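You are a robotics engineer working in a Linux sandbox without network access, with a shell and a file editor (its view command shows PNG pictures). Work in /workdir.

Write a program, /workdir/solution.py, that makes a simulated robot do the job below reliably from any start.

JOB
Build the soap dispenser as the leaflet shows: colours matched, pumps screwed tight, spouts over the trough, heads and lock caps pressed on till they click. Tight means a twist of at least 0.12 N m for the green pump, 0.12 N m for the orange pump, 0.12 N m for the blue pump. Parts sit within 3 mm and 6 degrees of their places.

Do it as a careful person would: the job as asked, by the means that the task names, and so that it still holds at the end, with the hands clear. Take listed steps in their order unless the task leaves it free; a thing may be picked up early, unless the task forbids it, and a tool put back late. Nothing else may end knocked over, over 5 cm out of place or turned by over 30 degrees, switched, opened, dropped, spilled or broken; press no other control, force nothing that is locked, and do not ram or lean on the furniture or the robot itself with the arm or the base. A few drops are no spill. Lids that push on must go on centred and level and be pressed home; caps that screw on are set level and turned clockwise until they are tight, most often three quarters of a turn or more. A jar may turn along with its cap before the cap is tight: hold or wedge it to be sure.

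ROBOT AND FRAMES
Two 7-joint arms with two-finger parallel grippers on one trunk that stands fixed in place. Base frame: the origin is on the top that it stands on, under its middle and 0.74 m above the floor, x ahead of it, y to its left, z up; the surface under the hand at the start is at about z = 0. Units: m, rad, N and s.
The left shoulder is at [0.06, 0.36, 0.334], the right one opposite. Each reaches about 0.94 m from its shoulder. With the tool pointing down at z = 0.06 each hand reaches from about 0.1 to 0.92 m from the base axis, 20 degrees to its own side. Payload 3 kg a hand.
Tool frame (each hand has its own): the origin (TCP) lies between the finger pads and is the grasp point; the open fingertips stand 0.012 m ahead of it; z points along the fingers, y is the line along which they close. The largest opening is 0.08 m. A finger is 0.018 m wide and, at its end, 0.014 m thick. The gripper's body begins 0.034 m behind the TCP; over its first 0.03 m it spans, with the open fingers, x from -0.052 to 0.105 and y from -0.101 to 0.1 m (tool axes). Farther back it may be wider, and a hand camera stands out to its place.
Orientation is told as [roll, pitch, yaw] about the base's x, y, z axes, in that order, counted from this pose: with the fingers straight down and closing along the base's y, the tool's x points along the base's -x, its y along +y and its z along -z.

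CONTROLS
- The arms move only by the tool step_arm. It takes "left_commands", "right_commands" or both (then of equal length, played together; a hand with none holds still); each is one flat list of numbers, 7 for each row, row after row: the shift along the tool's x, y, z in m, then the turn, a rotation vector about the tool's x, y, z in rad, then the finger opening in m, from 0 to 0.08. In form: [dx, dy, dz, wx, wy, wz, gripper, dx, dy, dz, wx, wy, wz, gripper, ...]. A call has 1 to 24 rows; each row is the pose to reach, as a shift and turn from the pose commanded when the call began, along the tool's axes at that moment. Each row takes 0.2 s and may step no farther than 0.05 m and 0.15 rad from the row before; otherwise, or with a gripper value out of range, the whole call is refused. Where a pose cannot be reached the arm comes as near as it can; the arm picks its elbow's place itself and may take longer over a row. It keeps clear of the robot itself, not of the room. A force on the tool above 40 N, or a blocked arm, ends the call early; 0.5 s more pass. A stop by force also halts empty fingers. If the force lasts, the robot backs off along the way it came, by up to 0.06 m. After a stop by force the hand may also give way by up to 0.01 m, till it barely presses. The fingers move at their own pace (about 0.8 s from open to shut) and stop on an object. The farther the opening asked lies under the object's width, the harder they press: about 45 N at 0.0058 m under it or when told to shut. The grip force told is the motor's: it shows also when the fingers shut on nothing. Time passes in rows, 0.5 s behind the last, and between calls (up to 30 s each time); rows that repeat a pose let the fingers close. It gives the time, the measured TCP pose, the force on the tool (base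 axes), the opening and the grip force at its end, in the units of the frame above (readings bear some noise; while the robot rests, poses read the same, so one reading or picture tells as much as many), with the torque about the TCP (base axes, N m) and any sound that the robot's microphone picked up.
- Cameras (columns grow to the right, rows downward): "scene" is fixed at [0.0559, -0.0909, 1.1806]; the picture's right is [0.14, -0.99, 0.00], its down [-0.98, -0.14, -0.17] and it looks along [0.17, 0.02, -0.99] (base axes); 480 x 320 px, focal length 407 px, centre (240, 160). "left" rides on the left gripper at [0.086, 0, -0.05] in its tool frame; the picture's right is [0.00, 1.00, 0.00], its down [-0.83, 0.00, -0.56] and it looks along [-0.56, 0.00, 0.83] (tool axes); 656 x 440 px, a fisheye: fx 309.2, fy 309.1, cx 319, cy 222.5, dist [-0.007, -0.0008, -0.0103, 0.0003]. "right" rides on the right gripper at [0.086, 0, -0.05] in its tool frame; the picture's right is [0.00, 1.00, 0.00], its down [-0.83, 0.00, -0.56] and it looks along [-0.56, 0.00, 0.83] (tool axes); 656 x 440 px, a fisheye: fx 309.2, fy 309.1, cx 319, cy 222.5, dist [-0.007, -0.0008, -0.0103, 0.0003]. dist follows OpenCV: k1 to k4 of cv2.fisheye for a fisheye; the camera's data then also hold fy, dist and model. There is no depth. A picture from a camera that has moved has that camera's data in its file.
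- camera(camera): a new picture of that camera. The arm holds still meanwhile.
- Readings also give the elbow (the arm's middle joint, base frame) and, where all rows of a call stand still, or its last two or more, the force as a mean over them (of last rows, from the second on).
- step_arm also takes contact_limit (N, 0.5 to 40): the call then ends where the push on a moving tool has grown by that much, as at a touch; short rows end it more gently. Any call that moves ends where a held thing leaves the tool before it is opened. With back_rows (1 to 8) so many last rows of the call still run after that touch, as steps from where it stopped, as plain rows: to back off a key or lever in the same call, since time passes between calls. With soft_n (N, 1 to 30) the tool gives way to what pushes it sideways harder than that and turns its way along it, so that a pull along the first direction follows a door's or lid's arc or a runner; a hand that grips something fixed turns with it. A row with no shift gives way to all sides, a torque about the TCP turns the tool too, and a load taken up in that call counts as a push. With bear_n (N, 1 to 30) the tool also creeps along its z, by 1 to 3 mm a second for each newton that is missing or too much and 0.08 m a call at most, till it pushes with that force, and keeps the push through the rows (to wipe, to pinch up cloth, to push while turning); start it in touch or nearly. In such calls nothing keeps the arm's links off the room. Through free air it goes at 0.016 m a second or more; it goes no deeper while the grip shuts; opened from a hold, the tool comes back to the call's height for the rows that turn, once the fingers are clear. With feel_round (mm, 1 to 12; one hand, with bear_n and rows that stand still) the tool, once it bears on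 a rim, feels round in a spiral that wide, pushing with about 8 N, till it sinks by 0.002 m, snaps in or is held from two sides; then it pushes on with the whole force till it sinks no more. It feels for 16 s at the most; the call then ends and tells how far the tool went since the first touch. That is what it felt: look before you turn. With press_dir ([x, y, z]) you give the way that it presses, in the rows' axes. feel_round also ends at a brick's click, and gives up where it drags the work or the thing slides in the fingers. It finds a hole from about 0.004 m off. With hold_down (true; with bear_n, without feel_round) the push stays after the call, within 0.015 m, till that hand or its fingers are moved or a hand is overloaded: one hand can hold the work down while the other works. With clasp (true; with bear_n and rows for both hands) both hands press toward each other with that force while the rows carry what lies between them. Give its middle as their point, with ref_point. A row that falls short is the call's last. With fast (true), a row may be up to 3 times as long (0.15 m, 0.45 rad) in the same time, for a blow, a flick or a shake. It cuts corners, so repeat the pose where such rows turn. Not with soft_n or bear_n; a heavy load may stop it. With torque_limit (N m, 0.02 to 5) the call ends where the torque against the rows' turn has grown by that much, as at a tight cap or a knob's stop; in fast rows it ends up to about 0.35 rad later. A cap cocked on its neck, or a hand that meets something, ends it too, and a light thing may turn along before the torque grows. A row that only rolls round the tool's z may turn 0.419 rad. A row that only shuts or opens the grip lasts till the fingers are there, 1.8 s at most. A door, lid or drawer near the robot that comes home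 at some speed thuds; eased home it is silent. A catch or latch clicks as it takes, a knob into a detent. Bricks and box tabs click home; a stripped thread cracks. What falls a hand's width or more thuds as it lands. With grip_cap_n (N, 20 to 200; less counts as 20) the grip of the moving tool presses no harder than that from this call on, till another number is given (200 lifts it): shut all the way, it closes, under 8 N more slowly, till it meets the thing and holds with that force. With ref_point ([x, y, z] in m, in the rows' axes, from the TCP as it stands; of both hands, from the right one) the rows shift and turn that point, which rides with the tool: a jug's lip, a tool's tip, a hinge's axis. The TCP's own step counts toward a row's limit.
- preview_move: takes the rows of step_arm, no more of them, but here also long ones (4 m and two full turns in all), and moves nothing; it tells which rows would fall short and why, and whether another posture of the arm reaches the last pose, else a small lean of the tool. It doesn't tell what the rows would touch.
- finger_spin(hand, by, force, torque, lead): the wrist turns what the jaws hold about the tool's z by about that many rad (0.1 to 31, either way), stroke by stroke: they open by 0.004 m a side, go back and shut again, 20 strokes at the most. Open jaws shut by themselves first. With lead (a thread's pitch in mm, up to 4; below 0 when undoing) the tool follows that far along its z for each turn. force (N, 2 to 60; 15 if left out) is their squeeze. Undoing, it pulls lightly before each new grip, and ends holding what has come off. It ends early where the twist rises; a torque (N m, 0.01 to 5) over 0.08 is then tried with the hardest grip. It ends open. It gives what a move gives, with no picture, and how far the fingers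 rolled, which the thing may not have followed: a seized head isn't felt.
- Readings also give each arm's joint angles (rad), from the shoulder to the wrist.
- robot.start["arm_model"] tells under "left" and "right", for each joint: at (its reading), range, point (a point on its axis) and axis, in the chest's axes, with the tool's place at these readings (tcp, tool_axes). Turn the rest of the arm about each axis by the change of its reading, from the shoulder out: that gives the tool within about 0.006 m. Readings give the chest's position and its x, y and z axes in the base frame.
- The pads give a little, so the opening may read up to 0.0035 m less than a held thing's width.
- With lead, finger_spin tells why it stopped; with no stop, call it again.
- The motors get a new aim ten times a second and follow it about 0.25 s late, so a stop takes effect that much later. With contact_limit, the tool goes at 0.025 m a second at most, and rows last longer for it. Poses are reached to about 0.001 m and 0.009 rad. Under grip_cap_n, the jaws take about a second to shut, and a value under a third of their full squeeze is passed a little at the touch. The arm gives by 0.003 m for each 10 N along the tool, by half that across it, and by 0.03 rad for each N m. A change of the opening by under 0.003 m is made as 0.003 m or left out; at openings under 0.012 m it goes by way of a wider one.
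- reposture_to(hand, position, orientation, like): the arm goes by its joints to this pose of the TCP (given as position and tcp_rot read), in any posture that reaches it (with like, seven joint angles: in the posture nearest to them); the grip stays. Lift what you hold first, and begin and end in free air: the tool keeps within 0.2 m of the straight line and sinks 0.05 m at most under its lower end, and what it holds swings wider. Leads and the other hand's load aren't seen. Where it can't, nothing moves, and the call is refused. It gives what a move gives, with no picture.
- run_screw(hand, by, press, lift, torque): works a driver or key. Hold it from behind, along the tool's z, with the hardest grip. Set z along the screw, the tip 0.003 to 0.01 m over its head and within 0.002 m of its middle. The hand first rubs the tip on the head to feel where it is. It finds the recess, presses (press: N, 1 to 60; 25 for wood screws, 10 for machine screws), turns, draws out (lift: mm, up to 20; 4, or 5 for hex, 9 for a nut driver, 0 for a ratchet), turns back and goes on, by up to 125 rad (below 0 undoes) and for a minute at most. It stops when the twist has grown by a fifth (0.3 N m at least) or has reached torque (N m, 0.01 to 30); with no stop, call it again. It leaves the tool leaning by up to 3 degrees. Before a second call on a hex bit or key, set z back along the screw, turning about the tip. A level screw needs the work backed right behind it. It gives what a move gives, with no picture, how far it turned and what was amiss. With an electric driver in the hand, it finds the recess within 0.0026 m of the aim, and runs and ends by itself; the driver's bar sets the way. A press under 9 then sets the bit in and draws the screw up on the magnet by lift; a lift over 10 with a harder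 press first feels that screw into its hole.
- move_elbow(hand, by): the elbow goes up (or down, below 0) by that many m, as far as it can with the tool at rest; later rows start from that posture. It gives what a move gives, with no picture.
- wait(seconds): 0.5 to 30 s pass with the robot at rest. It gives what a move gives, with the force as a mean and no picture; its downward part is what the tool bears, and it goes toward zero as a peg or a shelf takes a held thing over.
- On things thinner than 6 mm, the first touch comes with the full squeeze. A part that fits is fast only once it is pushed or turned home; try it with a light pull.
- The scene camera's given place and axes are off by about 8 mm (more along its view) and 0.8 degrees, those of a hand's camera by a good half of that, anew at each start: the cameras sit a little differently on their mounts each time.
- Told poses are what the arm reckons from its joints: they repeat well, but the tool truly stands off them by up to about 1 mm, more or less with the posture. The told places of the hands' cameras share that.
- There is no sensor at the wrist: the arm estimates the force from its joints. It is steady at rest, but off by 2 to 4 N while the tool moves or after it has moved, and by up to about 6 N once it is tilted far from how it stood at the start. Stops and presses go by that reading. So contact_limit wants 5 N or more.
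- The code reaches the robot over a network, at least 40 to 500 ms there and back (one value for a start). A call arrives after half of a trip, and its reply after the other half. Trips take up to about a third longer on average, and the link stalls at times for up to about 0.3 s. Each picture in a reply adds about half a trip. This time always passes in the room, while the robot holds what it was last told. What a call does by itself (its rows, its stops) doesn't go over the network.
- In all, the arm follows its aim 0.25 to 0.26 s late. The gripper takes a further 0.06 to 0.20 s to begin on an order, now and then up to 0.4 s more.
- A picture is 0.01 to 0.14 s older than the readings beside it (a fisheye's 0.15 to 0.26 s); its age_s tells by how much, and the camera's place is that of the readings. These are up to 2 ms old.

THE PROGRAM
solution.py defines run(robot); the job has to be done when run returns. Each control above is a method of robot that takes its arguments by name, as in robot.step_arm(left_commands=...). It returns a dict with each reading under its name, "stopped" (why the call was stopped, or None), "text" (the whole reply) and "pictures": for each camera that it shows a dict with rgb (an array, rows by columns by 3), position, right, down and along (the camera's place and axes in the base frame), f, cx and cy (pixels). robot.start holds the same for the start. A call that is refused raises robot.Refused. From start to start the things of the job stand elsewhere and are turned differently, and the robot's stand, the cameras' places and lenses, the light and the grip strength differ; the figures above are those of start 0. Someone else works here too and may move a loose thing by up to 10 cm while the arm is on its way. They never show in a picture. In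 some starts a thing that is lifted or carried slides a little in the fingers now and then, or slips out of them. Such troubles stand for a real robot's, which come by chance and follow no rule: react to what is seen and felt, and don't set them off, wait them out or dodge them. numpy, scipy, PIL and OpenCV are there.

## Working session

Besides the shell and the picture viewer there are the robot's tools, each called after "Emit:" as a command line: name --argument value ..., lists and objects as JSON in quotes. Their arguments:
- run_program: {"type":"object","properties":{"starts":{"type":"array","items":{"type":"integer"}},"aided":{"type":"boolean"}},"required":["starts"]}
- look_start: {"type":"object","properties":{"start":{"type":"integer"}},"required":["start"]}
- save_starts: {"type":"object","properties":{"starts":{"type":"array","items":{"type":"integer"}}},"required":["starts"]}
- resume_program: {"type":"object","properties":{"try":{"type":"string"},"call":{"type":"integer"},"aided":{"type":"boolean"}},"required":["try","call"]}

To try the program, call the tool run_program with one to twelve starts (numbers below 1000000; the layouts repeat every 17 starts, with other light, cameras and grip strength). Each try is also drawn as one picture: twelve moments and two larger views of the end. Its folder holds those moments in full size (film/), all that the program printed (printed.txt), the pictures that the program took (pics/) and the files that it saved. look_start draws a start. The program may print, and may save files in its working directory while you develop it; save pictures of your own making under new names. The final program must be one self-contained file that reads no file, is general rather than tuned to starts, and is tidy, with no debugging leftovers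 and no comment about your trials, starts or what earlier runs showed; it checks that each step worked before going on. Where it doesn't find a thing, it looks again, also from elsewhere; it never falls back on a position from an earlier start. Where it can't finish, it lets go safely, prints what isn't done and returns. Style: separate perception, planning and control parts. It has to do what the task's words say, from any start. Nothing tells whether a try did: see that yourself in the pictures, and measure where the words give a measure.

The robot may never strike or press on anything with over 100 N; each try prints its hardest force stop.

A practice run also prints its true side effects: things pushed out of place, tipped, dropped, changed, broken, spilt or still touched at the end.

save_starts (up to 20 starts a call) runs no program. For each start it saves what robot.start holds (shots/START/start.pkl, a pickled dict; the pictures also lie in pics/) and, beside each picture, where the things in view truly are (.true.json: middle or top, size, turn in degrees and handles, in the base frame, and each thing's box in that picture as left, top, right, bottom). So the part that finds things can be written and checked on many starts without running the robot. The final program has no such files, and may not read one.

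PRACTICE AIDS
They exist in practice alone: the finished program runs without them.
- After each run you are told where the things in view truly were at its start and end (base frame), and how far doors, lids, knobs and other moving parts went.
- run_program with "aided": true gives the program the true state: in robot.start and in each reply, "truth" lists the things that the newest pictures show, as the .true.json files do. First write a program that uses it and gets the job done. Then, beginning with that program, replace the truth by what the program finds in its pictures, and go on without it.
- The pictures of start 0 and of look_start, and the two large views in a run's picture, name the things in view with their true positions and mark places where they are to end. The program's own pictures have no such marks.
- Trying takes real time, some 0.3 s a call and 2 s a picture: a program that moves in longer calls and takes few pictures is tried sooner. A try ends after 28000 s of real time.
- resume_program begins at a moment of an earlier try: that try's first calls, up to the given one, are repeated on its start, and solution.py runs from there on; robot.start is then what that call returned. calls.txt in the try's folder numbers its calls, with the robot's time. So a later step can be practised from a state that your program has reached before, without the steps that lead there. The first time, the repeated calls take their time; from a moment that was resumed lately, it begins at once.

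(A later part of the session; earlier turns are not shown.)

```bash
cd /workdir && ls && wc -l src/*.py dev/*.py *.py && cat src/a_geom.py src/b_shape.py
```

```text
dev
dimfit.py
f1.py
f2.py
k0.py
lay.py
layouts.pkl
lib.py
m1.py
mk.sh
mo9.pkl
mont.py
ortho.py
pics
runs
shots
solution.py
src
start0
sv.py
t1.py
t2.py
t3.py
t4.py
t5.py
t6.py
tr.py
tri.py
    96 src/a_geom.py
   191 src/b_shape.py
   100 src/c_arm.py
   136 src/d_kit.py
   236 src/e_view.py
   261 src/g_plan.py
    93 src/h_control.py
   111 dev/b_shape_old.py
    44 dev/base.py
    14 dev/e1.py
    60 dev/e2.py
    24 dev/e3.py
    15 dev/e4.py
    31 dev/e5.py
    11 dev/e6.py
    32 dev/e7.py
    34 dev/e8.py
    63 dev/e9.py
    31 dev/stub0.py
    90 dimfit.py
    10 f1.py
    46 f2.py
    15 k0.py
    26 lay.py
    34 lib.py
    17 m1.py
    15 mont.py
    25 ortho.py
  1221 solution.py
    12 sv.py
     9 t1.py
    22 t2.py
    15 t3.py
    33 t4.py
    12 t5.py
     9 t6.py
    17 tr.py
    26 tri.py
  3237 total
"""Builds the three-bottle soap dispenser of the leaflet with two arms and their hand cameras.

Parts of the program: geometry, shapes of the kit, perception, planning, control, and the job itself.
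All lengths are in metres, all poses are 4 x 4 matrices in the base frame unless said otherwise.
"""
import functools
import itertools
import math
from dataclasses import dataclass

import cv2
import numpy as np
from scipy import ndimage
from scipy.sparse import csgraph
from scipy.spatial.transform import Rotation

HANDS = ("left", "right")
COLOURS = ("green", "orange", "blue")
MM = 0.001


# ======================================================================================
# Geometry
# ======================================================================================

def pose(shift=(0, 0, 0), turn=(0, 0, 0)):
    """Pose from a shift and a rotation vector."""
    matrix = np.eye(4)
    matrix[:3, :3] = cv2.Rodrigues(np.array(turn, float))[0]
    matrix[:3, 3] = shift
    return matrix


def planar(x=0.0, y=0.0, z=0.0, yaw=0.0):
    return pose((x, y, z), (0, 0, yaw))


def inverse(matrix):
    result = np.eye(4)
    result[:3, :3] = matrix[:3, :3].T
    result[:3, 3] = -matrix[:3, :3].T @ matrix[:3, 3]
    return result


def apply(matrix, points):
    return np.asarray(points) @ matrix[:3, :3].T + matrix[:3, 3]


def shifted(matrix, shift):
    result = matrix.copy()
    result[:3, 3] += shift
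    return result


def raised(matrix, height):
    return shifted(matrix, (0, 0, height))


def turn_of(matrix):
    return Rotation.from_matrix(matrix[:3, :3]).as_rotvec()


def yaw_of(matrix):
    return math.atan2(matrix[1, 0], matrix[0, 0])


def tilt_of(matrix):
    return math.acos(min(1.0, matrix[2, 2]))


def wrap(angle, period=2 * math.pi):
    return (angle + period / 2) % period - period / 2


def distance(a, b):
    return float(np.linalg.norm(a[:3, 3] - b[:3, 3]))


def angle_between(a, b):
    return math.acos(max(-1.0, min(1.0, (np.sum(a[:3, :3] * b[:3, :3]) - 1) / 2)))


def blend(a, b, share):
    """Pose that lies the given share of the straight way from a to b."""
    result = a @ pose(turn=share * turn_of(inverse(a) @ b))
    result[:3, 3] = a[:3, 3] + share * (b[:3, 3] - a[:3, 3])
    return result


def unit(vectors):
    return vectors / (np.linalg.norm(vectors, axis=-1, keepdims=True) + 1e-12)


TOOL_DOWN = pose(turn=(0, math.pi, 0))


class Boxes:
    """A batch of oriented boxes."""

    def __init__(self, poses, halves):
        self.poses = np.asarray(poses, float)
        self.halves = np.broadcast_to(halves, self.poses.shape[:-2] + (3,))

    @classmethod
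    def spanning(cls, spans):
        """Boxes along the axes, each given by its ranges in x, y and z."""
        spans = np.array(spans, float).reshape(-1, 3, 2)
        poses = np.tile(np.eye(4), (len(spans), 1, 1))
        poses[:, :3, 3] = spans.mean(2)
        return cls(poses, np.ptp(spans, axis=2) / 2)

    @classmethod
    def joined(cls, batches):
        return cls(np.concatenate([batch.poses for batch in batches]),
                   np.concatenate([batch.halves for batch in batches]))

    def __getitem__(self, index):
        return Boxes(self.poses[index], self.halves[index])

    def at(self, poses):
        """The boxes carried to a pose, or to each of many."""
        return Boxes(poses[..., None, :, :] @ self.poses, self.halves)

    def grown(self, margin):
        return Boxes(self.poses, self.halves + margin)

    def bounds(self):
        reach = (np.abs(self.poses[..., :3, :3]) @ self.halves[..., None])[..., 0]
        return self.poses[..., :3, 3] - reach, self.poses[..., :3, 3] + reach

    def gaps_to_points(self, points):
        """Distance of each point from each box; the boxes are on the last axis."""
        local = (points[..., None, :, :] - self.poses[..., None, :3, 3]) @ self.poses[..., :3, :3]
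        return np.linalg.norm(np.maximum(np.abs(local) - self.halves[..., None, :], 0), axis=-1).swapaxes(-1, -2)

    def gaps_to(self, others, enough):
        """Least gap between each of these boxes and the others, by separating axes; capped at enough."""
        mine = Boxes(self.poses.reshape(-1, 4, 4), self.halves.reshape(-1, 3))
        (low, high), (other_low, other_high) = mine.bounds(), others.bounds()
        near = np.flatnonzero(np.all((other_low < high.max(0) + enough) & (other_high > low.min(0) - enough), 1))
        i, j = np.nonzero(np.all((other_low[near] < high[:, None] + enough)
                                 & (other_high[near] > low[:, None] - enough), 2))
        a, b = mine[i], others[near[j]]
        axes_a, axes_b = a.poses[:, :3, :3], b.poses[:, :3, :3]
        crossed = np.cross(axes_a[..., None], axes_b[:, :, None], axis=1).reshape(-1, 3, 9)
        axes = unit(np.concatenate([axes_a, axes_b, crossed], 2).swapaxes(1, 2))
        apart = (np.abs(axes @ (b.poses[:, :3, 3:] - a.poses[:, :3, 3:]))
                 - np.abs(axes @ axes_a) @ a.halves[..., None] - np.abs(axes @ axes_b) @ b.halves[..., None])[..., 0]
        gaps = np.full(len(low), enough, float)
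        np.minimum.at(gaps, i, np.where(np.linalg.norm(axes, axis=2) > 0.5, apart, -1).max(1, initial=-1))
        return gaps.reshape(self.poses.shape[:-2])

    def depths(self, eye, rays):
        """How far each ray runs from the eye to the first box, and whether it comes in through a top face."""
        axes = self.poses[:, :3, :3]
        start = np.einsum("bij,bi->bj", axes, eye - self.poses[:, :3, 3])[:, :, None]
        pace = 1 / (axes.swapaxes(1, 2) @ rays.T + 1e-12)
        middle, half = -start * pace, self.halves[:, :, None] * np.abs(pace)
        enter = middle - half
        near = enter.max(1)
        return near, (middle + half).min(1), enter[:, 2] >= near


class Shape:
    """A rigid thing of boxes and upright cylinders, with the edges that show in a picture. Built in millimetres."""

    def __init__(self, spacing=2.0):
        self.spacing = spacing * MM
        self.spans = []
        self.cylinders = []
        self.holes = []
        self.plain = []
        self.points = np.zeros((0, 3))
        self.tangents = np.zeros((0, 3))

    def _add(self, points, tangents):
        self.points = np.vstack([self.points, points])
        self.tangents = np.vstack([self.tangents, tangents])

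    def line(self, a, b):
        a, b = MM * np.array(a), MM * np.array(b)
        count = max(3, round(np.linalg.norm(b - a) / self.spacing))
        share = (np.arange(count)[:, None] + 1) / (count + 1)
        self._add(a + share * (b - a), np.tile(unit(b - a), (count, 1)))

    def circle(self, x, y, z, radius):
        count = max(16, round(2 * math.pi * radius * MM / self.spacing))
        angles = np.arange(count) * 2 * math.pi / count
        cos, sin, zero = np.cos(angles), np.sin(angles), np.zeros(count)
        self._add(MM * np.c_[x + radius * cos, y + radius * sin, zero + z], np.c_[-sin, cos, zero])

    def rectangle(self, x, y, z, length, width):
        corners = [(x + i * length / 2, y + j * width / 2, z) for i, j in ((1, 1), (-1, 1), (-1, -1), (1, -1))]
        for a, b in zip(corners, corners[1:] + corners[:1]):
            self.line(a, b)
        return corners

    def solid(self, x, y, low, high, length, width):
        self.spans.append(MM * np.array([(x - length / 2, x + length / 2), (y - width / 2, y + width / 2), (low, high)]))
        return self

    def box(self, x, y, low, high, length, width):
        for a, b in zip(self.rectangle(x, y, low, length, width), self.rectangle(x, y, high, length, width)):
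            self.line(a, b)
        return self.solid(x, y, low, high, length, width)

    def frame(self, x, y, low, high, length, width, wall):
        """Four walls round an opening of the given length and width."""
        for side in (-1, 1):
            self.solid(x + side * (length + wall) / 2, y, low, high, wall, width + 2 * wall)
            self.solid(x, y + side * (width + wall) / 2, low, high, length, wall)
        self.rectangle(x, y, high, length, width)
        self.rectangle(x, y, high, length + 2 * wall, width + 2 * wall)
        return self

    def cylinder(self, x, y, low, high, radius, foot=True, plain=False):
        """An upright cylinder; a plain one does not have the colour of the thing."""
        self.cylinders.append(MM * np.array([x, y, radius, low, high]))
        self.plain.append(plain)
        for z in (low, high)[not foot:]:
            self.circle(x, y, z, radius)
        return self

    def hole(self, x, y, low, high, radius):
        self.holes.append(MM * np.array([x, y, radius, low]))
        self.circle(x, y, high, radius)
        return self

    def boxes(self):
        return Boxes.spanning(self.spans)

    def hull(self):
        """Boxes that cover the whole thing."""
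        return Boxes.spanning(self.spans + [((x - r, x + r), (y - r, y + r), (low, high))
                                            for x, y, r, low, high in self.cylinders])

    def outline(self):
        """One box round the whole thing."""
        low, high = self.hull.bounds()
        return Boxes.spanning(np.c_[low.min(0), high.max(0)])

    def edges(self, eye):
        """Edge points and their tangents as seen from eye, the flanks of the cylinders included."""
        points, tangents = [self.points], [self.tangents]
        for x, y, radius, low, high in self.cylinders:
            away = math.hypot(eye[0] - x, eye[1] - y)
            if away > 1.3 * radius:
                count = max(1, round((high - low) / self.spacing))
                heights = low + (np.arange(count) + 0.5) * (high - low) / count
                for side in (-1, 1):
                    angle = math.atan2(eye[1] - y, eye[0] - x) + side * math.acos(radius / away)
                    foot = (x + radius * math.cos(angle), y + radius * math.sin(angle))
                    points.append(np.c_[np.tile(foot, (count, 1)), heights])
                    tangents.append(np.tile((0.0, 0.0, 1.0), (count, 1)))
        return np.vstack(points), np.vstack(tangents)

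    def cast(self, eye, rays):
        """Depth of the first surface that each ray meets, whether it faces up and whether it has the thing's colour."""
        def within_circle(x, y, radius):
            dx, dy = eye[0] - x, eye[1] - y
            a = rays[:, 0] ** 2 + rays[:, 1] ** 2 + 1e-12
            b = dx * rays[:, 0] + dy * rays[:, 1]
            square = b * b - a * (dx * dx + dy * dy - radius * radius)
            root = np.sqrt(np.maximum(square, 0))
            return np.where(square > 0, (-b - root) / a, np.inf), np.where(square > 0, (-b + root) / a, -np.inf)

        def at_height(z):
            return (z - eye[2]) / (rays[:, 2] + 1e-12)

        crossings = [self.boxes.depths(eye, rays)]
        for x, y, radius, low, high in self.cylinders:
            enter, leave = within_circle(x, y, radius)
            first, last = np.sort([at_height(low), at_height(high)], axis=0)
            crossings.append((np.maximum(enter, first), np.minimum(leave, last), first >= enter))
        near, far, on_top = (np.vstack(column) for column in zip(*crossings))
        for x, y, radius, low in self.holes:
            enter, leave = within_circle(x, y, radius)
            leave = np.minimum(leave, np.where(at_height(low) > 0, at_height(low), np.inf))
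            inside = (enter < near) & (near < leave)
            near, on_top = np.where(inside, leave, near), on_top & ~inside
        near = np.where((near < far) & (near > 0), near, np.inf)
        first, each = near.argmin(0), np.arange(len(rays))
        hit = np.isfinite(near[first, each])
        return near[first, each], hit & on_top[first, each], hit & ~np.array([False] * len(self.spans) + self.plain)[first]
```

```bash
cd /workdir && cat src/c_arm.py src/d_kit.py
```

```text
# ======================================================================================
# Arm kinematics
# ======================================================================================

class Arm:
    """Kinematics of one seven-joint arm. Postures are arrays whose last axis holds the joint angles."""

    OFFSETS = (0, 0, 0, 0.0825, -0.0825, 0, 0.088)
    LENGTHS = (0.333, 0, 0.316, 0, 0.384, 0, 0)
    TWISTS = (0, -1, 1, 1, -1, 1, 1)
    LOW = np.array([-2.862, -1.728, -2.862, -3.037, -2.862, 0.018, -2.862])
    HIGH = np.array([2.862, 1.728, 2.862, -0.105, 2.862, 3.718, 2.862])
    TOOL = planar(z=0.207, yaw=0.75 * math.pi)
    ZERO = np.array([0, 0, 0, 0, 0, math.pi, math.pi / 4])

    def __init__(self, hand):
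        self.hand = hand
        self.side = 1 if hand == "left" else -1
        self.base = planar(0.06, 0.36 * self.side, 0.001)
        self.signs = np.array([-self.side, 1, -self.side, -1, -self.side, -1, -self.side])
        self.links = [pose((a, 0, 0), (twist * math.pi / 2, 0, 0)) @ planar(z=d)
                      for a, d, twist in zip(self.OFFSETS, self.LENGTHS, self.TWISTS)]

    def from_readings(self, readings):
        return self.signs * readings + self.ZERO

    def to_readings(self, posture):
        return self.signs * (posture - self.ZERO)

    def _joint(self, index, angles):
        turn = np.zeros(np.shape(angles) + (4, 4))
        turn[..., 0, 0] = turn[..., 1, 1] = np.cos(angles)
        turn[..., 1, 0] = np.sin(angles)
        turn[..., 0, 1] = -turn[..., 1, 0]
        turn[..., 2, 2] = turn[..., 3, 3] = 1
        return self.links[index] @ turn

    def frames(self, postures):
        """Poses of the base, the seven links and the tool."""
        frames = [np.broadcast_to(self.base, postures.shape[:-1] + (4, 4))]
        for index in range(7):
            frames.append(frames[-1] @ self._joint(index, postures[..., index]))
        return np.stack(frames + [frames[-1] @ self.TOOL], -3)

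    def tool(self, postures):
        return self.frames(postures)[..., -1, :, :]

    def slack(self, postures):
        """Distance of the joints from their nearest limit."""
        return np.minimum(postures - self.LOW, self.HIGH - postures).min(-1)

    def postures(self, tool, samples=120):
        """A spread of all postures that reach the tool pose, in closed form for each angle of the last joint."""
        q7 = np.linspace(self.LOW[6], self.HIGH[6], samples)
        wrist = inverse(self.base) @ tool @ inverse(self.TOOL) @ np.linalg.inv(self._joint(6, q7))
        shoulder = np.einsum("nij,ni->nj", wrist[:, :3, :3], (0, 0, self.LENGTHS[0]) - wrist[:, :3, 3])
        offset, upper, lower = self.OFFSETS[3], self.LENGTHS[2], self.LENGTHS[4]
        a, b = math.hypot(upper, offset), math.hypot(lower, offset)
        with np.errstate(invalid="ignore"):
            q4 = (np.arccos((a * a + b * b - np.sum(shoulder ** 2, 1)) / (2 * a * b)) - math.pi
                  - math.atan2(offset, upper) - math.atan2(offset, lower))
            across = offset - offset * np.cos(q4) - upper * np.sin(q4)
            along = -lower + offset * np.sin(q4) - upper * np.cos(q4)
            spread = np.arccos(along / np.hypot(shoulder[:, 0], shoulder[:, 1]))
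        found = []
        for sign in (-1, 1):
            q6 = (np.arctan2(shoulder[:, 0], shoulder[:, 1]) + sign * spread) % (2 * math.pi)
            forward = shoulder[:, 0] * np.cos(q6) - shoulder[:, 1] * np.sin(q6)
            q5 = np.arctan2(shoulder[:, 2] / across, forward / across)
            forearm = self._joint(3, q4) @ self._joint(4, q5) @ self._joint(5, q6)
            turn = wrist[:, :3, :3] @ forearm[:, :3, :3].transpose(0, 2, 1)
            for flip in (-1, 1):
                q1 = np.arctan2(flip * turn[:, 1, 2], flip * turn[:, 0, 2])
                q2 = flip * np.arccos(np.clip(turn[:, 2, 2], -1, 1))
                q3 = np.arctan2(flip * turn[:, 2, 1], -flip * turn[:, 2, 0])
                found.append(np.c_[q1, q2, q3, q4, q5, q6, q7])
        found = np.vstack(found)
        return found[self.slack(found) > 0]

    def jacobian(self, frames):
        axes, points = frames[..., 1:8, :3, 2], frames[..., 1:8, :3, 3]
        swing = np.cross(axes, frames[..., 8:, :3, 3] - points)
        return np.concatenate([swing, axes], -1).swapaxes(-1, -2)

    def follow(self, postures, tool):
        """The nearest postures that reach a tool pose close by, and which of them got there."""
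        for _ in range(5):
            frames = self.frames(postures)
            now = frames[..., -1, :, :]
            error = np.concatenate([tool[:3, 3] - now[..., :3, 3],
                                    np.cross(now[..., :3, :3], tool[:3, :3], axis=-2).sum(-1) / 2], -1)
            if np.abs(error).max() < 1e-5:
                break
            jacobian = self.jacobian(frames)
            square = jacobian @ jacobian.swapaxes(-1, -2) + 1e-5 * np.eye(6)
            postures = postures + (jacobian.swapaxes(-1, -2) @ np.linalg.solve(square, error[..., None]))[..., 0]
        return postures, np.abs(error).max(-1) < 1e-3


ARMS = {hand: Arm(hand) for hand in HANDS}
# ======================================================================================
# The kit: shapes, grips and seats
# ======================================================================================

FINGER_AHEAD = 0.012
FINGER_HALF_WIDTH = 0.009
WIDEST = 0.08
TILTS = np.radians([0, 15, -15, 30, -30, 45, -45])
QUARTER = math.pi / 2

PALM = Boxes.spanning(MM * np.array([
    ((-22, 22), (-103, 102), (-110, -34)), ((-32, 32), (-45, 45), (-126, -90)), ((-52, -20), (-17, 17), (-80, -45)),
    ((68, 106), (-17, 17), (-80, -42)), ((20, 70), (-8, 8), (-95, -62)), ((-22, 22), (-90, -40), (-145, -100))]))


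def fingers(opening):
    """Boxes round the two fingers in the tool's frame, from the tips to the knuckles."""
    steps = ((9, 0, 14.5, -7, 12), (10, 0, 20, -16, -7), (11, 0, 27, -34, -16))
    return Boxes.spanning([((-half * MM, half * MM), (side * (opening / 2 + inner * MM), side * (opening / 2 + outer * MM)),
                            (back * MM, front * MM)) for side in (-1, 1) for half, inner, outer, back, front in steps])


@dataclass(eq=False)
class Grip:
    """A way to hold a part: the tool's pose in the part's frame and the width between the pads."""
    tool: np.ndarray
    width: float
    cost: float

    @property
    def open(self):
        return min(WIDEST, max(self.width + 0.009, 0.014))


def grips(y, tips, yaws, width, cost=0.0, x=0.0):
    """Grips from above at each tilt, with the lowest corner of the fingers at the height tips (in mm)."""
    return [Grip(planar(x * MM, y * MM, tips * MM + FINGER_AHEAD * math.cos(tilt) + FINGER_HALF_WIDTH * abs(math.sin(tilt)), yaw)
                 @ TOOL_DOWN @ pose(turn=(0, tilt, 0)), width * MM, cost + 1.5 * abs(tilt))
            for yaw in yaws for tilt in TILTS]


@dataclass(eq=False)
class Kind:
    """What is known of a kind of thing beforehand."""
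    name: str
    shape: Shape
    turns: int = 2           # it looks the same after this share of a full turn
    grips: tuple = ()
    entry: float = 0.0       # how far it goes down into or over its seat
    lift: float = 0.004      # how far it has to rise to come free of where it is kept
    matte: bool = True       # its upward faces are brighter than its walls

    @property
    def symmetries(self):
        return [planar(yaw=2 * math.pi * step / self.turns) for step in range(self.turns)]


BAYS = dict(zip(COLOURS, (-66, 0, 66)))
POSTS = (-113, 113)
FLOOR, POCKET_Y, SLOT_Y, RECESS_Y = 8.3, 26.6, -9.4, -36.3
SHOULDER, NECK_TOP, BAR_THICKNESS = 81.5, 101.7, 6.0
ROUND = 24


def stand_shape():
    shape = Shape(4.0).box(0, 0, 0, FLOOR, 252, 120.6).frame(0, RECESS_Y, FLOOR, 13.3, 192.3, 34.4, 2.2)
    for x in BAYS.values():
        shape.frame(x, POCKET_Y, FLOOR, 29.6, 47.4, 47.4, 3.1).frame(x, SLOT_Y, FLOOR, 19.5, 45.4, 5, 3.3)
    for x in POSTS:
        shape.cylinder(x, POCKET_Y, FLOOR, 106.3, 3.6, foot=False, plain=True)
    return shape


def bar_shape():
    shape = Shape(3.0).box(0, 0, 0, BAR_THICKNESS, 248, 46)
    for x, radius in [(x, 12.5) for x in BAYS.values()] + [(x, 4.1) for x in POSTS]:
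        shape.hole(x, 0, -50, BAR_THICKNESS, radius)
    return shape


STAND = Kind("stand", stand_shape(), turns=1)
PLATE = Kind("name plate", Shape(1.5).box(0, 0, 0, 32, 44, 4), entry=0.0112, lift=0.008,
             grips=grips(0, 22.8, [0], 4) + grips(0, 22.8, [QUARTER], 44, cost=3))
TROUGH = Kind("trough", Shape(3.0).frame(0, 0, 0, 17, 184.6, 26.6, 2.7).solid(0, 0, 0, 2, 185, 27), entry=0.005,
              grips=grips(-14.65, 6.5, [0, math.pi], 2.7))
BOTTLE = Kind("bottle", Shape().box(0, 0, 0, SHOULDER, 44.6, 44.6).cylinder(0, 0, SHOULDER, NECK_TOP, 11.6)
              .hole(0, 0, 10, NECK_TOP, 8.7), turns=4, entry=0.0213,
              grips=grips(0, 62, [0], 46) + grips(0, 85, np.radians([0, 30, 45, 60]), 23.2, cost=2))
BAR = Kind("lock bar", bar_shape(), entry=0.0202, grips=grips(0, 1, [0], 46))
CAP = Kind("lock cap", Shape(1.2).cylinder(0, 0, 0, 15, 9.5).cylinder(0, 0, 15, 18.7, 6.6, foot=False, plain=True),
           turns=ROUND, entry=0.011, matte=False, grips=grips(0, 3, [0], 19) + grips(0, 9.5, [0], 19, cost=2))
PUMP = Kind("pump", Shape(1.5).cylinder(0, 0, 0, 19, 16).cylinder(0, 0, 19, 25, 7.3)
            .cylinder(0, 0, 25, 36.5, 3.5, plain=True).cylinder(0, 0, -66, 0, 2.6, plain=True),
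            turns=ROUND, entry=0.08, lift=0.068, grips=grips(0, 3, [0], 32))
HEAD = Kind("pump head", Shape(1.5).cylinder(0, 0, 0, 14, 10.3).cylinder(0, 0, 14, 19.5, 11.5)
            .box(0, -30.5, 13.2, 19.3, 6.6, 41), turns=1, entry=0.0115, lift=0.01,
            grips=grips(0, 3, [QUARTER, -QUARTER], 23)
            + grips(0, 9, [QUARTER, -QUARTER], 23, cost=0.6) + grips(0, 6, np.radians([60, 120, -60, -120]), 23, cost=1.2))

HOLDER = Kind("plate holder", Shape(3.0).box(0, 0, 0, 13, 201, 40))
RACK = Kind("pump rack", Shape(3.0).box(0, 0, 82, 90, 210, 52).box(0, 0, 0, 7, 210, 72)
            .solid(-101, 0, 7, 82, 8, 52).solid(101, 0, 7, 82, 8, 52))
CRADLE = Kind("bar rest", Shape().solid(0, 0, 0, 6, 200, 30).solid(-93, 0, 0, 12, 14, 72).solid(93, 0, 0, 12, 14, 72))
BOARD = Kind("head board", Shape(3.0).box(0, 0, 0, 8, 200, 40).solid(0, 0, 8, 16, 146, 6))


@dataclass(eq=False)
class Thing:
    """One thing on the table, and for a part of the kit its seat in the stand's frame."""
    kind: Kind
    colour: str = ""
    seat: np.ndarray = None
    pose: np.ndarray = None
    seated: bool = False

    def __str__(self):
        return f"{self.colour} {self.kind.name}".strip()

    @property
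    def hull(self):
        return self.kind.shape.hull.at(self.pose)


def kit():
    """The parts in the leaflet's order."""
    def part(kind, x, y, z, colour=""):
        return Thing(kind, colour, planar(x * MM, y * MM, z * MM))

    def one_in_each_bay(kind, y, z):
        return [part(kind, x, y, z, colour) for colour, x in BAYS.items()]

    bar_top = FLOOR + SHOULDER + BAR_THICKNESS
    return (one_in_each_bay(PLATE, SLOT_Y, FLOOR) + [part(TROUGH, 0, RECESS_Y, FLOOR)]
            + one_in_each_bay(BOTTLE, POCKET_Y, FLOOR) + [part(BAR, 0, POCKET_Y, FLOOR + SHOULDER)]
            + [part(CAP, x, POCKET_Y, bar_top) for x in POSTS]
            + one_in_each_bay(PUMP, POCKET_Y, bar_top + 1) + one_in_each_bay(HEAD, POCKET_Y, bar_top + 26))
```

```bash
cd /workdir && cat src/e_view.py src/h_control.py
```

```text
# ======================================================================================
# Perception: pictures and the fit of shapes to their edges
# ======================================================================================

# Logarithms of red and of blue over green, counted from those of the table top.
TINTS = {"table": (0, 0), "green": (-0.22, -0.35), "orange": (0.52, -0.66), "blue": (-0.34, 0.4),
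         "wood": (0.26, -0.16), "grey": (0.11, 0.09)}


def likeness(tints, name):
    """From 0 to 1: how much nearer the tints lie to the named one than to any other."""
    away = {key: np.hypot(tints[..., 0] - red, tints[..., 1] - blue) for key, (red, blue) in TINTS.items()}
    own = away.pop(name)
    other = np.min(list(away.values()), 0)
    return np.clip(0.5 + (other - own) / (other + own), 0, 1)


@dataclass
class Camera:
    """What is learnt about a hand camera: its pose in the tool's frame and the tint in which it shows the table."""
    mount: np.ndarray
    table_tint: np.ndarray


class View:
    """One picture of a hand camera, with the tool's pose and the finger opening at that moment."""

    def __init__(self, picture, tool, opening, camera):
        self.rgb = picture["rgb"]
        self.focal = np.array([picture["f"], picture.get("fy", picture["f"])])
        self.centre = np.array([picture["cx"], picture["cy"]])
        self.distortion = picture["dist"]
        self.tool = tool
        self.camera = camera
        self.hand = Boxes.joined([fingers(opening).grown(1.5 * MM), PALM[:1]])
        self.image = cv2.GaussianBlur(16 * np.sqrt(self.rgb.astype(np.float32) + 4), (0, 0), 0.6)
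        logs = np.log(cv2.GaussianBlur(self.rgb.astype(np.float32), (0, 0), 0.8) + 4)
        self.raw_tint = logs[..., ::2] - logs[..., 1:2]
        self.brightness = logs[..., 1].copy()

    @property
    def pose(self):
        return self.tool @ self.camera.mount

    def likeness(self, pixels, name):
        return likeness(sample(self.raw_tint, pixels) - self.camera.table_tint, name)

    def pixels(self, rays):
        """Where directions in the camera's frame lie in the fisheye picture."""
        radius = np.hypot(rays[..., 0], rays[..., 1]) + 1e-12
        angle = np.arctan2(radius, rays[..., 2])
        bent = angle * np.polyval([*self.distortion[::-1], 1], np.minimum(angle, 1.3) ** 2)
        return rays[..., :2] * (bent / radius)[..., None] * self.focal + self.centre

    def project(self, points):
        return self.pixels(apply(inverse(self.pose), points))

    def within(self, pixels, border=4):
        height, width = self.rgb.shape[:2]
        return ((np.linalg.norm(pixels - self.centre, axis=-1) < 1.03 * self.focal[0] - border)
                & np.all((pixels > border) & (pixels < (width - 1 - border, height - 1 - border)), -1))

    def hidden(self, points, scenery):
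        """Which points lie behind the hand or behind one of the things."""
        eye = self.pose[:3, 3]
        rays, depth = unit(points - eye), np.linalg.norm(points - eye, axis=1)
        near, far, _ = self.hand.at(self.tool).depths(eye, rays)
        hidden = np.any((near < far) & (near > 0) & (near < depth), 0)
        for thing in scenery:
            near, far, _ = thing.kind.shape.outline.at(thing.pose).depths(eye, rays)
            crossing = np.flatnonzero((near[0] < np.minimum(far[0], depth)) & ~hidden)
            if len(crossing):
                local = inverse(thing.pose)
                first = thing.kind.shape.cast(apply(local, eye), rays[crossing] @ local[:3, :3].T)[0]
                hidden[crossing] = first < depth[crossing] - 1.5 * MM
        return hidden


def sample(image, pixels):
    flat = pixels.reshape(-1, 2).astype(np.float32)
    rows = np.resize(flat, (len(flat) // 1024 + 1, 1024, 2))
    values = cv2.remap(image, rows, None, cv2.INTER_LINEAR).reshape((-1,) + image.shape[2:])
    return values[:len(flat)].reshape(pixels.shape[:-1] + image.shape[2:])


class EdgeScan:
    """The picture's contrast across each visible edge point of a thing, over a range of pixels to both sides."""

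    STEP = 0.5
    FAINT = 1.5

    def __init__(self, thing, place, view, scenery, reach):
        self.view = view
        shape, pixel = thing.kind.shape, 1 / view.focal[0]
        to_camera = inverse(view.pose) @ place
        eye = inverse(to_camera)[:3, 3]
        points, tangents = shape.edges(eye)
        depth, rays = np.linalg.norm(points - eye, axis=1), unit(points - eye)
        across = np.cross(rays, tangents)
        shown = (np.linalg.norm(across, axis=1) > 0.25) & view.within(view.pixels(apply(to_camera, points)))
        across = unit(across)
        depths, upward, coloured = np.swapaxes([shape.cast(eye, rays + side * pixel * across) for side in (1, -1)], 0, 1)
        outline = np.isinf(depths).any(0)
        beyond = np.minimum(depths, 9) - depth
        slant = 2 * MM + 0.012 * np.sqrt(depth)
        shown &= (beyond.min(0) > -slant) & (np.abs(beyond).min(0) < slant)
        shown &= (upward[0] != upward[1]) | (coloured[0] != coloured[1]) | (np.abs(beyond[0] - beyond[1]) > slant)
        for side in (-1, 1):
            beside = points[shown] + side * 2 * pixel * (across * depth[:, None])[shown]
            shown[shown] = ~view.hidden(apply(place, beside), scenery)
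        brighter = np.where(upward[0] != upward[1], upward[0] - upward[1], np.sign(beyond[1] - beyond[0]) * upward[0])
        brighter = (brighter * thing.kind.matte * ~outline * coloured.all(0))[shown, None]

        self.points = apply(place, points[shown])
        self.pull = (across / (depth * pixel)[:, None])[shown] @ place[:3, :3].T
        steps = np.arange(-math.ceil(reach) - 3, math.ceil(reach) + 3.1, self.STEP)
        self.offsets = steps[4:-4]
        rays, across = (vectors[shown] @ to_camera[:3, :3].T for vectors in (rays, across))
        lines = rays[:, None] + pixel * steps[:, None] * across[:, None]
        along = pixel * np.cross(across, rays)[:, None]
        profile = np.mean([sample(view.image, view.pixels(lines + shift * along)) for shift in (-1.5, 0, 1.5)], 0)
        slope = profile[:, 5:-3] - profile[:, 3:-5]
        self.contrast = np.where(brighter != 0, np.maximum(0, slope.sum(2) * brighter / math.sqrt(3)),
                                 np.linalg.norm(slope, axis=2))
        self.trust = np.ones_like(self.contrast)
        if thing.colour:
            alike = view.likeness(view.pixels(lines), thing.colour)
            for seen, wanted in zip((alike[:, 8:], alike[:, :-8]), coloured[:, shown, None]):
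                self.trust *= np.where(wanted, 0.05 + 0.95 * seen, 1 - 0.8 * seen)

    def jacobian(self, pivot):
        """Pixels that each edge point moves across its edge for a small shift and turn in the pivot's frame."""
        points, pull = apply(inverse(pivot), self.points), self.pull @ pivot[:3, :3]
        return np.c_[pull, np.cross(points, pull)]

    def score(self, moves, blur):
        """Contrast under the edges for each column of moves."""
        soft = self.trust * np.sqrt(np.maximum(self.contrast - self.FAINT, 0))
        soft = ndimage.gaussian_filter1d(soft, blur / self.STEP, axis=1)
        index = np.clip(np.round((moves - self.offsets[0]) / self.STEP).astype(int), 0, len(self.offsets) - 1)
        return np.take_along_axis(soft, index, 1).sum(0)

    def peaks(self, expected, window):
        """Offset of the likeliest edge near the expected one at each point, and its weight."""
        before, here, after = self.contrast[:, :-2], self.contrast[:, 1:-1], self.contrast[:, 2:]
        nearness = np.exp(-0.5 * ((self.offsets[1:-1] - expected[:, None]) / window) ** 2)
        merit = (here >= after) & (here > before) & (here > self.FAINT)
        merit = merit * np.minimum(here, 15 + 0.2 * here) * nearness * self.trust[:, 1:-1]
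        best, each = merit.argmax(1), np.arange(len(merit))
        a, b, c = before[each, best], here[each, best], after[each, best]
        offset = self.offsets[1 + best] + 0.5 * self.STEP * (a - c) / np.minimum(a - 2 * b + c, -1e-6)
        return offset, np.minimum(b / 8, 1) * self.trust[each, 1 + best] * (merit[each, best] > 0)


@dataclass
class Fit:
    pose: np.ndarray
    support: float   # share of the visible edge points that lie on an edge of the pictures
    count: int       # number of visible edge points


def spread(x=0.0, y=0.0, z=0.0, roll=0.0, pitch=0.0, yaw=0.0):
    """How far a pose may be off, in millimetres and degrees."""
    return np.r_[MM * np.array([x, y, z]), np.radians([roll, pitch, yaw])]


def settle(scans, jacobian, move, drift, window):
    """Robust least squares for the move (in units of its spread) that lays the edges on those of the pictures."""
    cuts = np.cumsum([len(scan.points) for scan in scans])[:-1]
    found = [scan.peaks(expected, window) for scan, expected in zip(scans, np.split(jacobian @ move, cuts))]
    offsets, strength = (np.concatenate(column) for column in zip(*found))
    for _ in range(6):
        weights = strength / (1 + ((offsets - jacobian @ move) / (0.15 + 0.25 * window)) ** 2)
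        weighted = jacobian.T * weights
        move = np.linalg.solve(weighted @ jacobian + np.eye(len(move)), weighted @ offsets - drift)
    return move, (strength > 0.15) & (np.abs(offsets - jacobian @ move) < 0.9)


def search(scans, jacobians, reach):
    """The move (in units of its spread) with the most contrast under the edges: at random, then axis by axis."""
    def best_of(moves, blur):
        scores = sum(scan.score(jacobian @ moves, max(0.7, blur)) for scan, jacobian in zip(scans, jacobians))
        return moves[:, np.argmax(scores - 0.15 * np.sum(moves ** 2, 0))]

    trials = np.c_[np.zeros(6), np.random.default_rng(0).normal(size=(6, 1200))]
    move = best_of(trials, reach / 15)
    move = best_of(move[:, None] + 0.3 * trials, reach / 40)
    for axis in (0, 1, 2, 3, 4, 5) * 2:
        moves = np.tile(move[:, None], 122)
        moves[axis, 1:] = np.linspace(-3, 3, 121)
        move = best_of(moves, 0.7)
    return move


def fit(thing, guess, views, play, scenery=(), pivot=None):
    """Pose of a thing near the guess that best explains the views. The play is told in the pivot's frame."""
    pivot = guess if pivot is None else pivot
    drift, place = np.zeros(6), guess
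    for stage, window in enumerate((2.0, 1.6, 1.1)):
        scans = [EdgeScan(thing, place, view, scenery, 4) for view in views]
        jacobians = [scan.jacobian(pivot) * play for scan in scans]
        jacobian, move = np.vstack(jacobians), np.zeros(6)
        if len(jacobian) < 12:
            return Fit(guess, 0.0, 0)
        reach = min(60, 2.8 * np.linalg.norm(jacobian, axis=1).max())
        if stage == 0 and reach > 4:
            scans = [EdgeScan(thing, place, view, scenery, reach) for view in views]
            move = search(scans, jacobians, reach)
        move, agreed = settle(scans, jacobian, move, drift, window)
        drift += move
        place = pivot @ pose(*np.split(drift * play, 2)) @ inverse(pivot) @ guess
    return Fit(place, float(agreed.mean()), len(agreed))


def calibrate(thing, guess, views, scenery):
    """Corrects the mount that the views share, together with the pose of a thing that they all show."""
    camera = views[0].camera
    play = np.r_[spread(6, 6, 1.5, 0.3, 0.3, 2), spread(5, 5, 10, 0.7, 0.7, 0.7)]
    told, drift, place = camera.mount, np.zeros(12), guess
    alone = [fit(thing, guess, [view], spread(6, 6, 7, 0.7, 0.7, 1.5), scenery) for view in views]
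    for stage, window in enumerate((3.0, 2.2, 1.6, 1.1, 1.1)):
        scans = [EdgeScan(thing, place, view, scenery, 30 if stage == 0 else 5) for view in views]
        jacobians = [np.c_[scan.jacobian(guess), -scan.jacobian(scan.view.pose)] * play for scan in scans]
        jacobian, move = np.vstack(jacobians), np.zeros(12)
        if stage == 0:
            steps = [inverse(guess) @ found.pose for found in alone]
            seen = np.concatenate([scan.jacobian(guess) @ np.r_[step[:3, 3], turn_of(step)] for scan, step in zip(scans, steps)])
            for _ in range(8):
                weighted = jacobian.T / (1 + (seen - jacobian @ move) ** 2)
                move = np.linalg.solve(weighted @ jacobian + np.eye(12), weighted @ seen)
        move, agreed = settle(scans, jacobian, move, drift, window)
        drift += move
        steps = np.split(drift * play, 4)
        place = guess @ pose(*steps[:2])
        camera.mount = told @ pose(*steps[2:])
    return Fit(place, float(agreed.mean()), len(agreed))
# ======================================================================================
# Control: one hand's moves, grip and camera
# ======================================================================================

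class Trouble(Exception):
    """A step did not go as planned."""


def floats(values):
    return [float(value) for value in np.ravel(values)]


class Hand:
    """Drives one arm and keeps its latest readings."""

    def __init__(self, robot, world, name):
        self.robot, self.world, self.name = robot, world, name
        self.arm = ARMS[name]
        self.camera = None
        self._read(robot.start)
        self.aim = self.pose
        self.opening = min(WIDEST, self.width)
        self.part, self.held = None, None

    def _read(self, reply):
        def reading(key):
            return reply[f"{self.name}_{key}"]

        self.pose = pose(reading("position"), Rotation.from_euler("xyz", reading("tcp_rot")).as_rotvec()) @ TOOL_DOWN
        self.force, self.torque = np.array(reading("contact_force")), np.array(reading("torque"))
        self.width = reading("gripper_width")
        self.world.postures[self.name] = self.arm.from_readings(np.array(reading("joint angles")))
        self.stopped = reply.get("stopped")
        self.text = reply.get("text", "")
        self.short = "out of reach" in self.text

    @property
    def boxes(self):
        return hand_boxes(self.width, self.part, self.held)

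    def play(self, tools, **options):
        """Runs the tool through the poses, one row each. Tells whether it got to the end."""
        for first in range(0, len(tools), 24):
            steps = [inverse(self.aim) @ tool for tool in tools[first:first + 24]]
            rows = [[*step[:3, 3], *turn_of(step), self.opening] for step in steps]
            self._read(self.robot.step_arm(**{f"{self.name}_commands": floats(rows)}, **options))
            if self.stopped or self.short:
                self.aim = self.pose
                return False
            self.aim = self.aim @ pose(steps[-1][:3, 3], turn_of(steps[-1]))
        return True

    def move(self, *tools, step=0.025, **options):
        return self.play(densely([self.aim, *tools], step, 0.12)[1:], **options)

    def open_to(self, opening):
        self.opening = opening
        return self.play([self.aim])

    def swing(self, posture):
        """A straight move of the joints."""
        tool = self.arm.tool(posture)
        angles = Rotation.from_matrix((tool @ TOOL_DOWN)[:3, :3]).as_euler("xyz")
        self._read(self.robot.reposture_to(hand=self.name, position=floats(tool[:3, 3]), orientation=floats(angles),
                                           like=floats(self.arm.to_readings(posture))))
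        self.aim = self.pose if self.stopped else tool

    def travel(self, posture):
        """Goes to the posture round everything that is known."""
        path = Space(self.world, self.name, self.world.besides(self.part)).path(posture, self.boxes)
        if path is None:
            raise Trouble(f"the {self.name} arm finds no free path")
        for goal in path:
            start = self.world.postures[self.name]
            count = math.ceil(np.abs((goal - start)[:6]).max() / 0.9 + 0.01)
            for stop in np.linspace(start, goal, count + 1)[1:]:
                try:
                    self.swing(stop)
                except self.robot.Refused as refusal:
                    raise Trouble(f"the {self.name} arm refuses its path ({refusal})")
                if self.stopped:
                    raise Trouble(f"the {self.name} arm was stopped on its way ({self.stopped})")

    def rest(self, seconds=0.5):
        self._read(self.robot.wait(seconds=seconds))

    def look(self):
        self.rest()
        picture = self.robot.camera(camera=self.name)["pictures"][self.name]
        if self.camera is None:
            axes = Rotation.from_matrix(np.c_[picture["right"], picture["down"], picture["along"]])
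            self.camera = Camera(inverse(self.pose) @ pose(picture["position"], axes.as_rotvec()), np.zeros(2))
        return View(picture, self.pose, self.width, self.camera)
```

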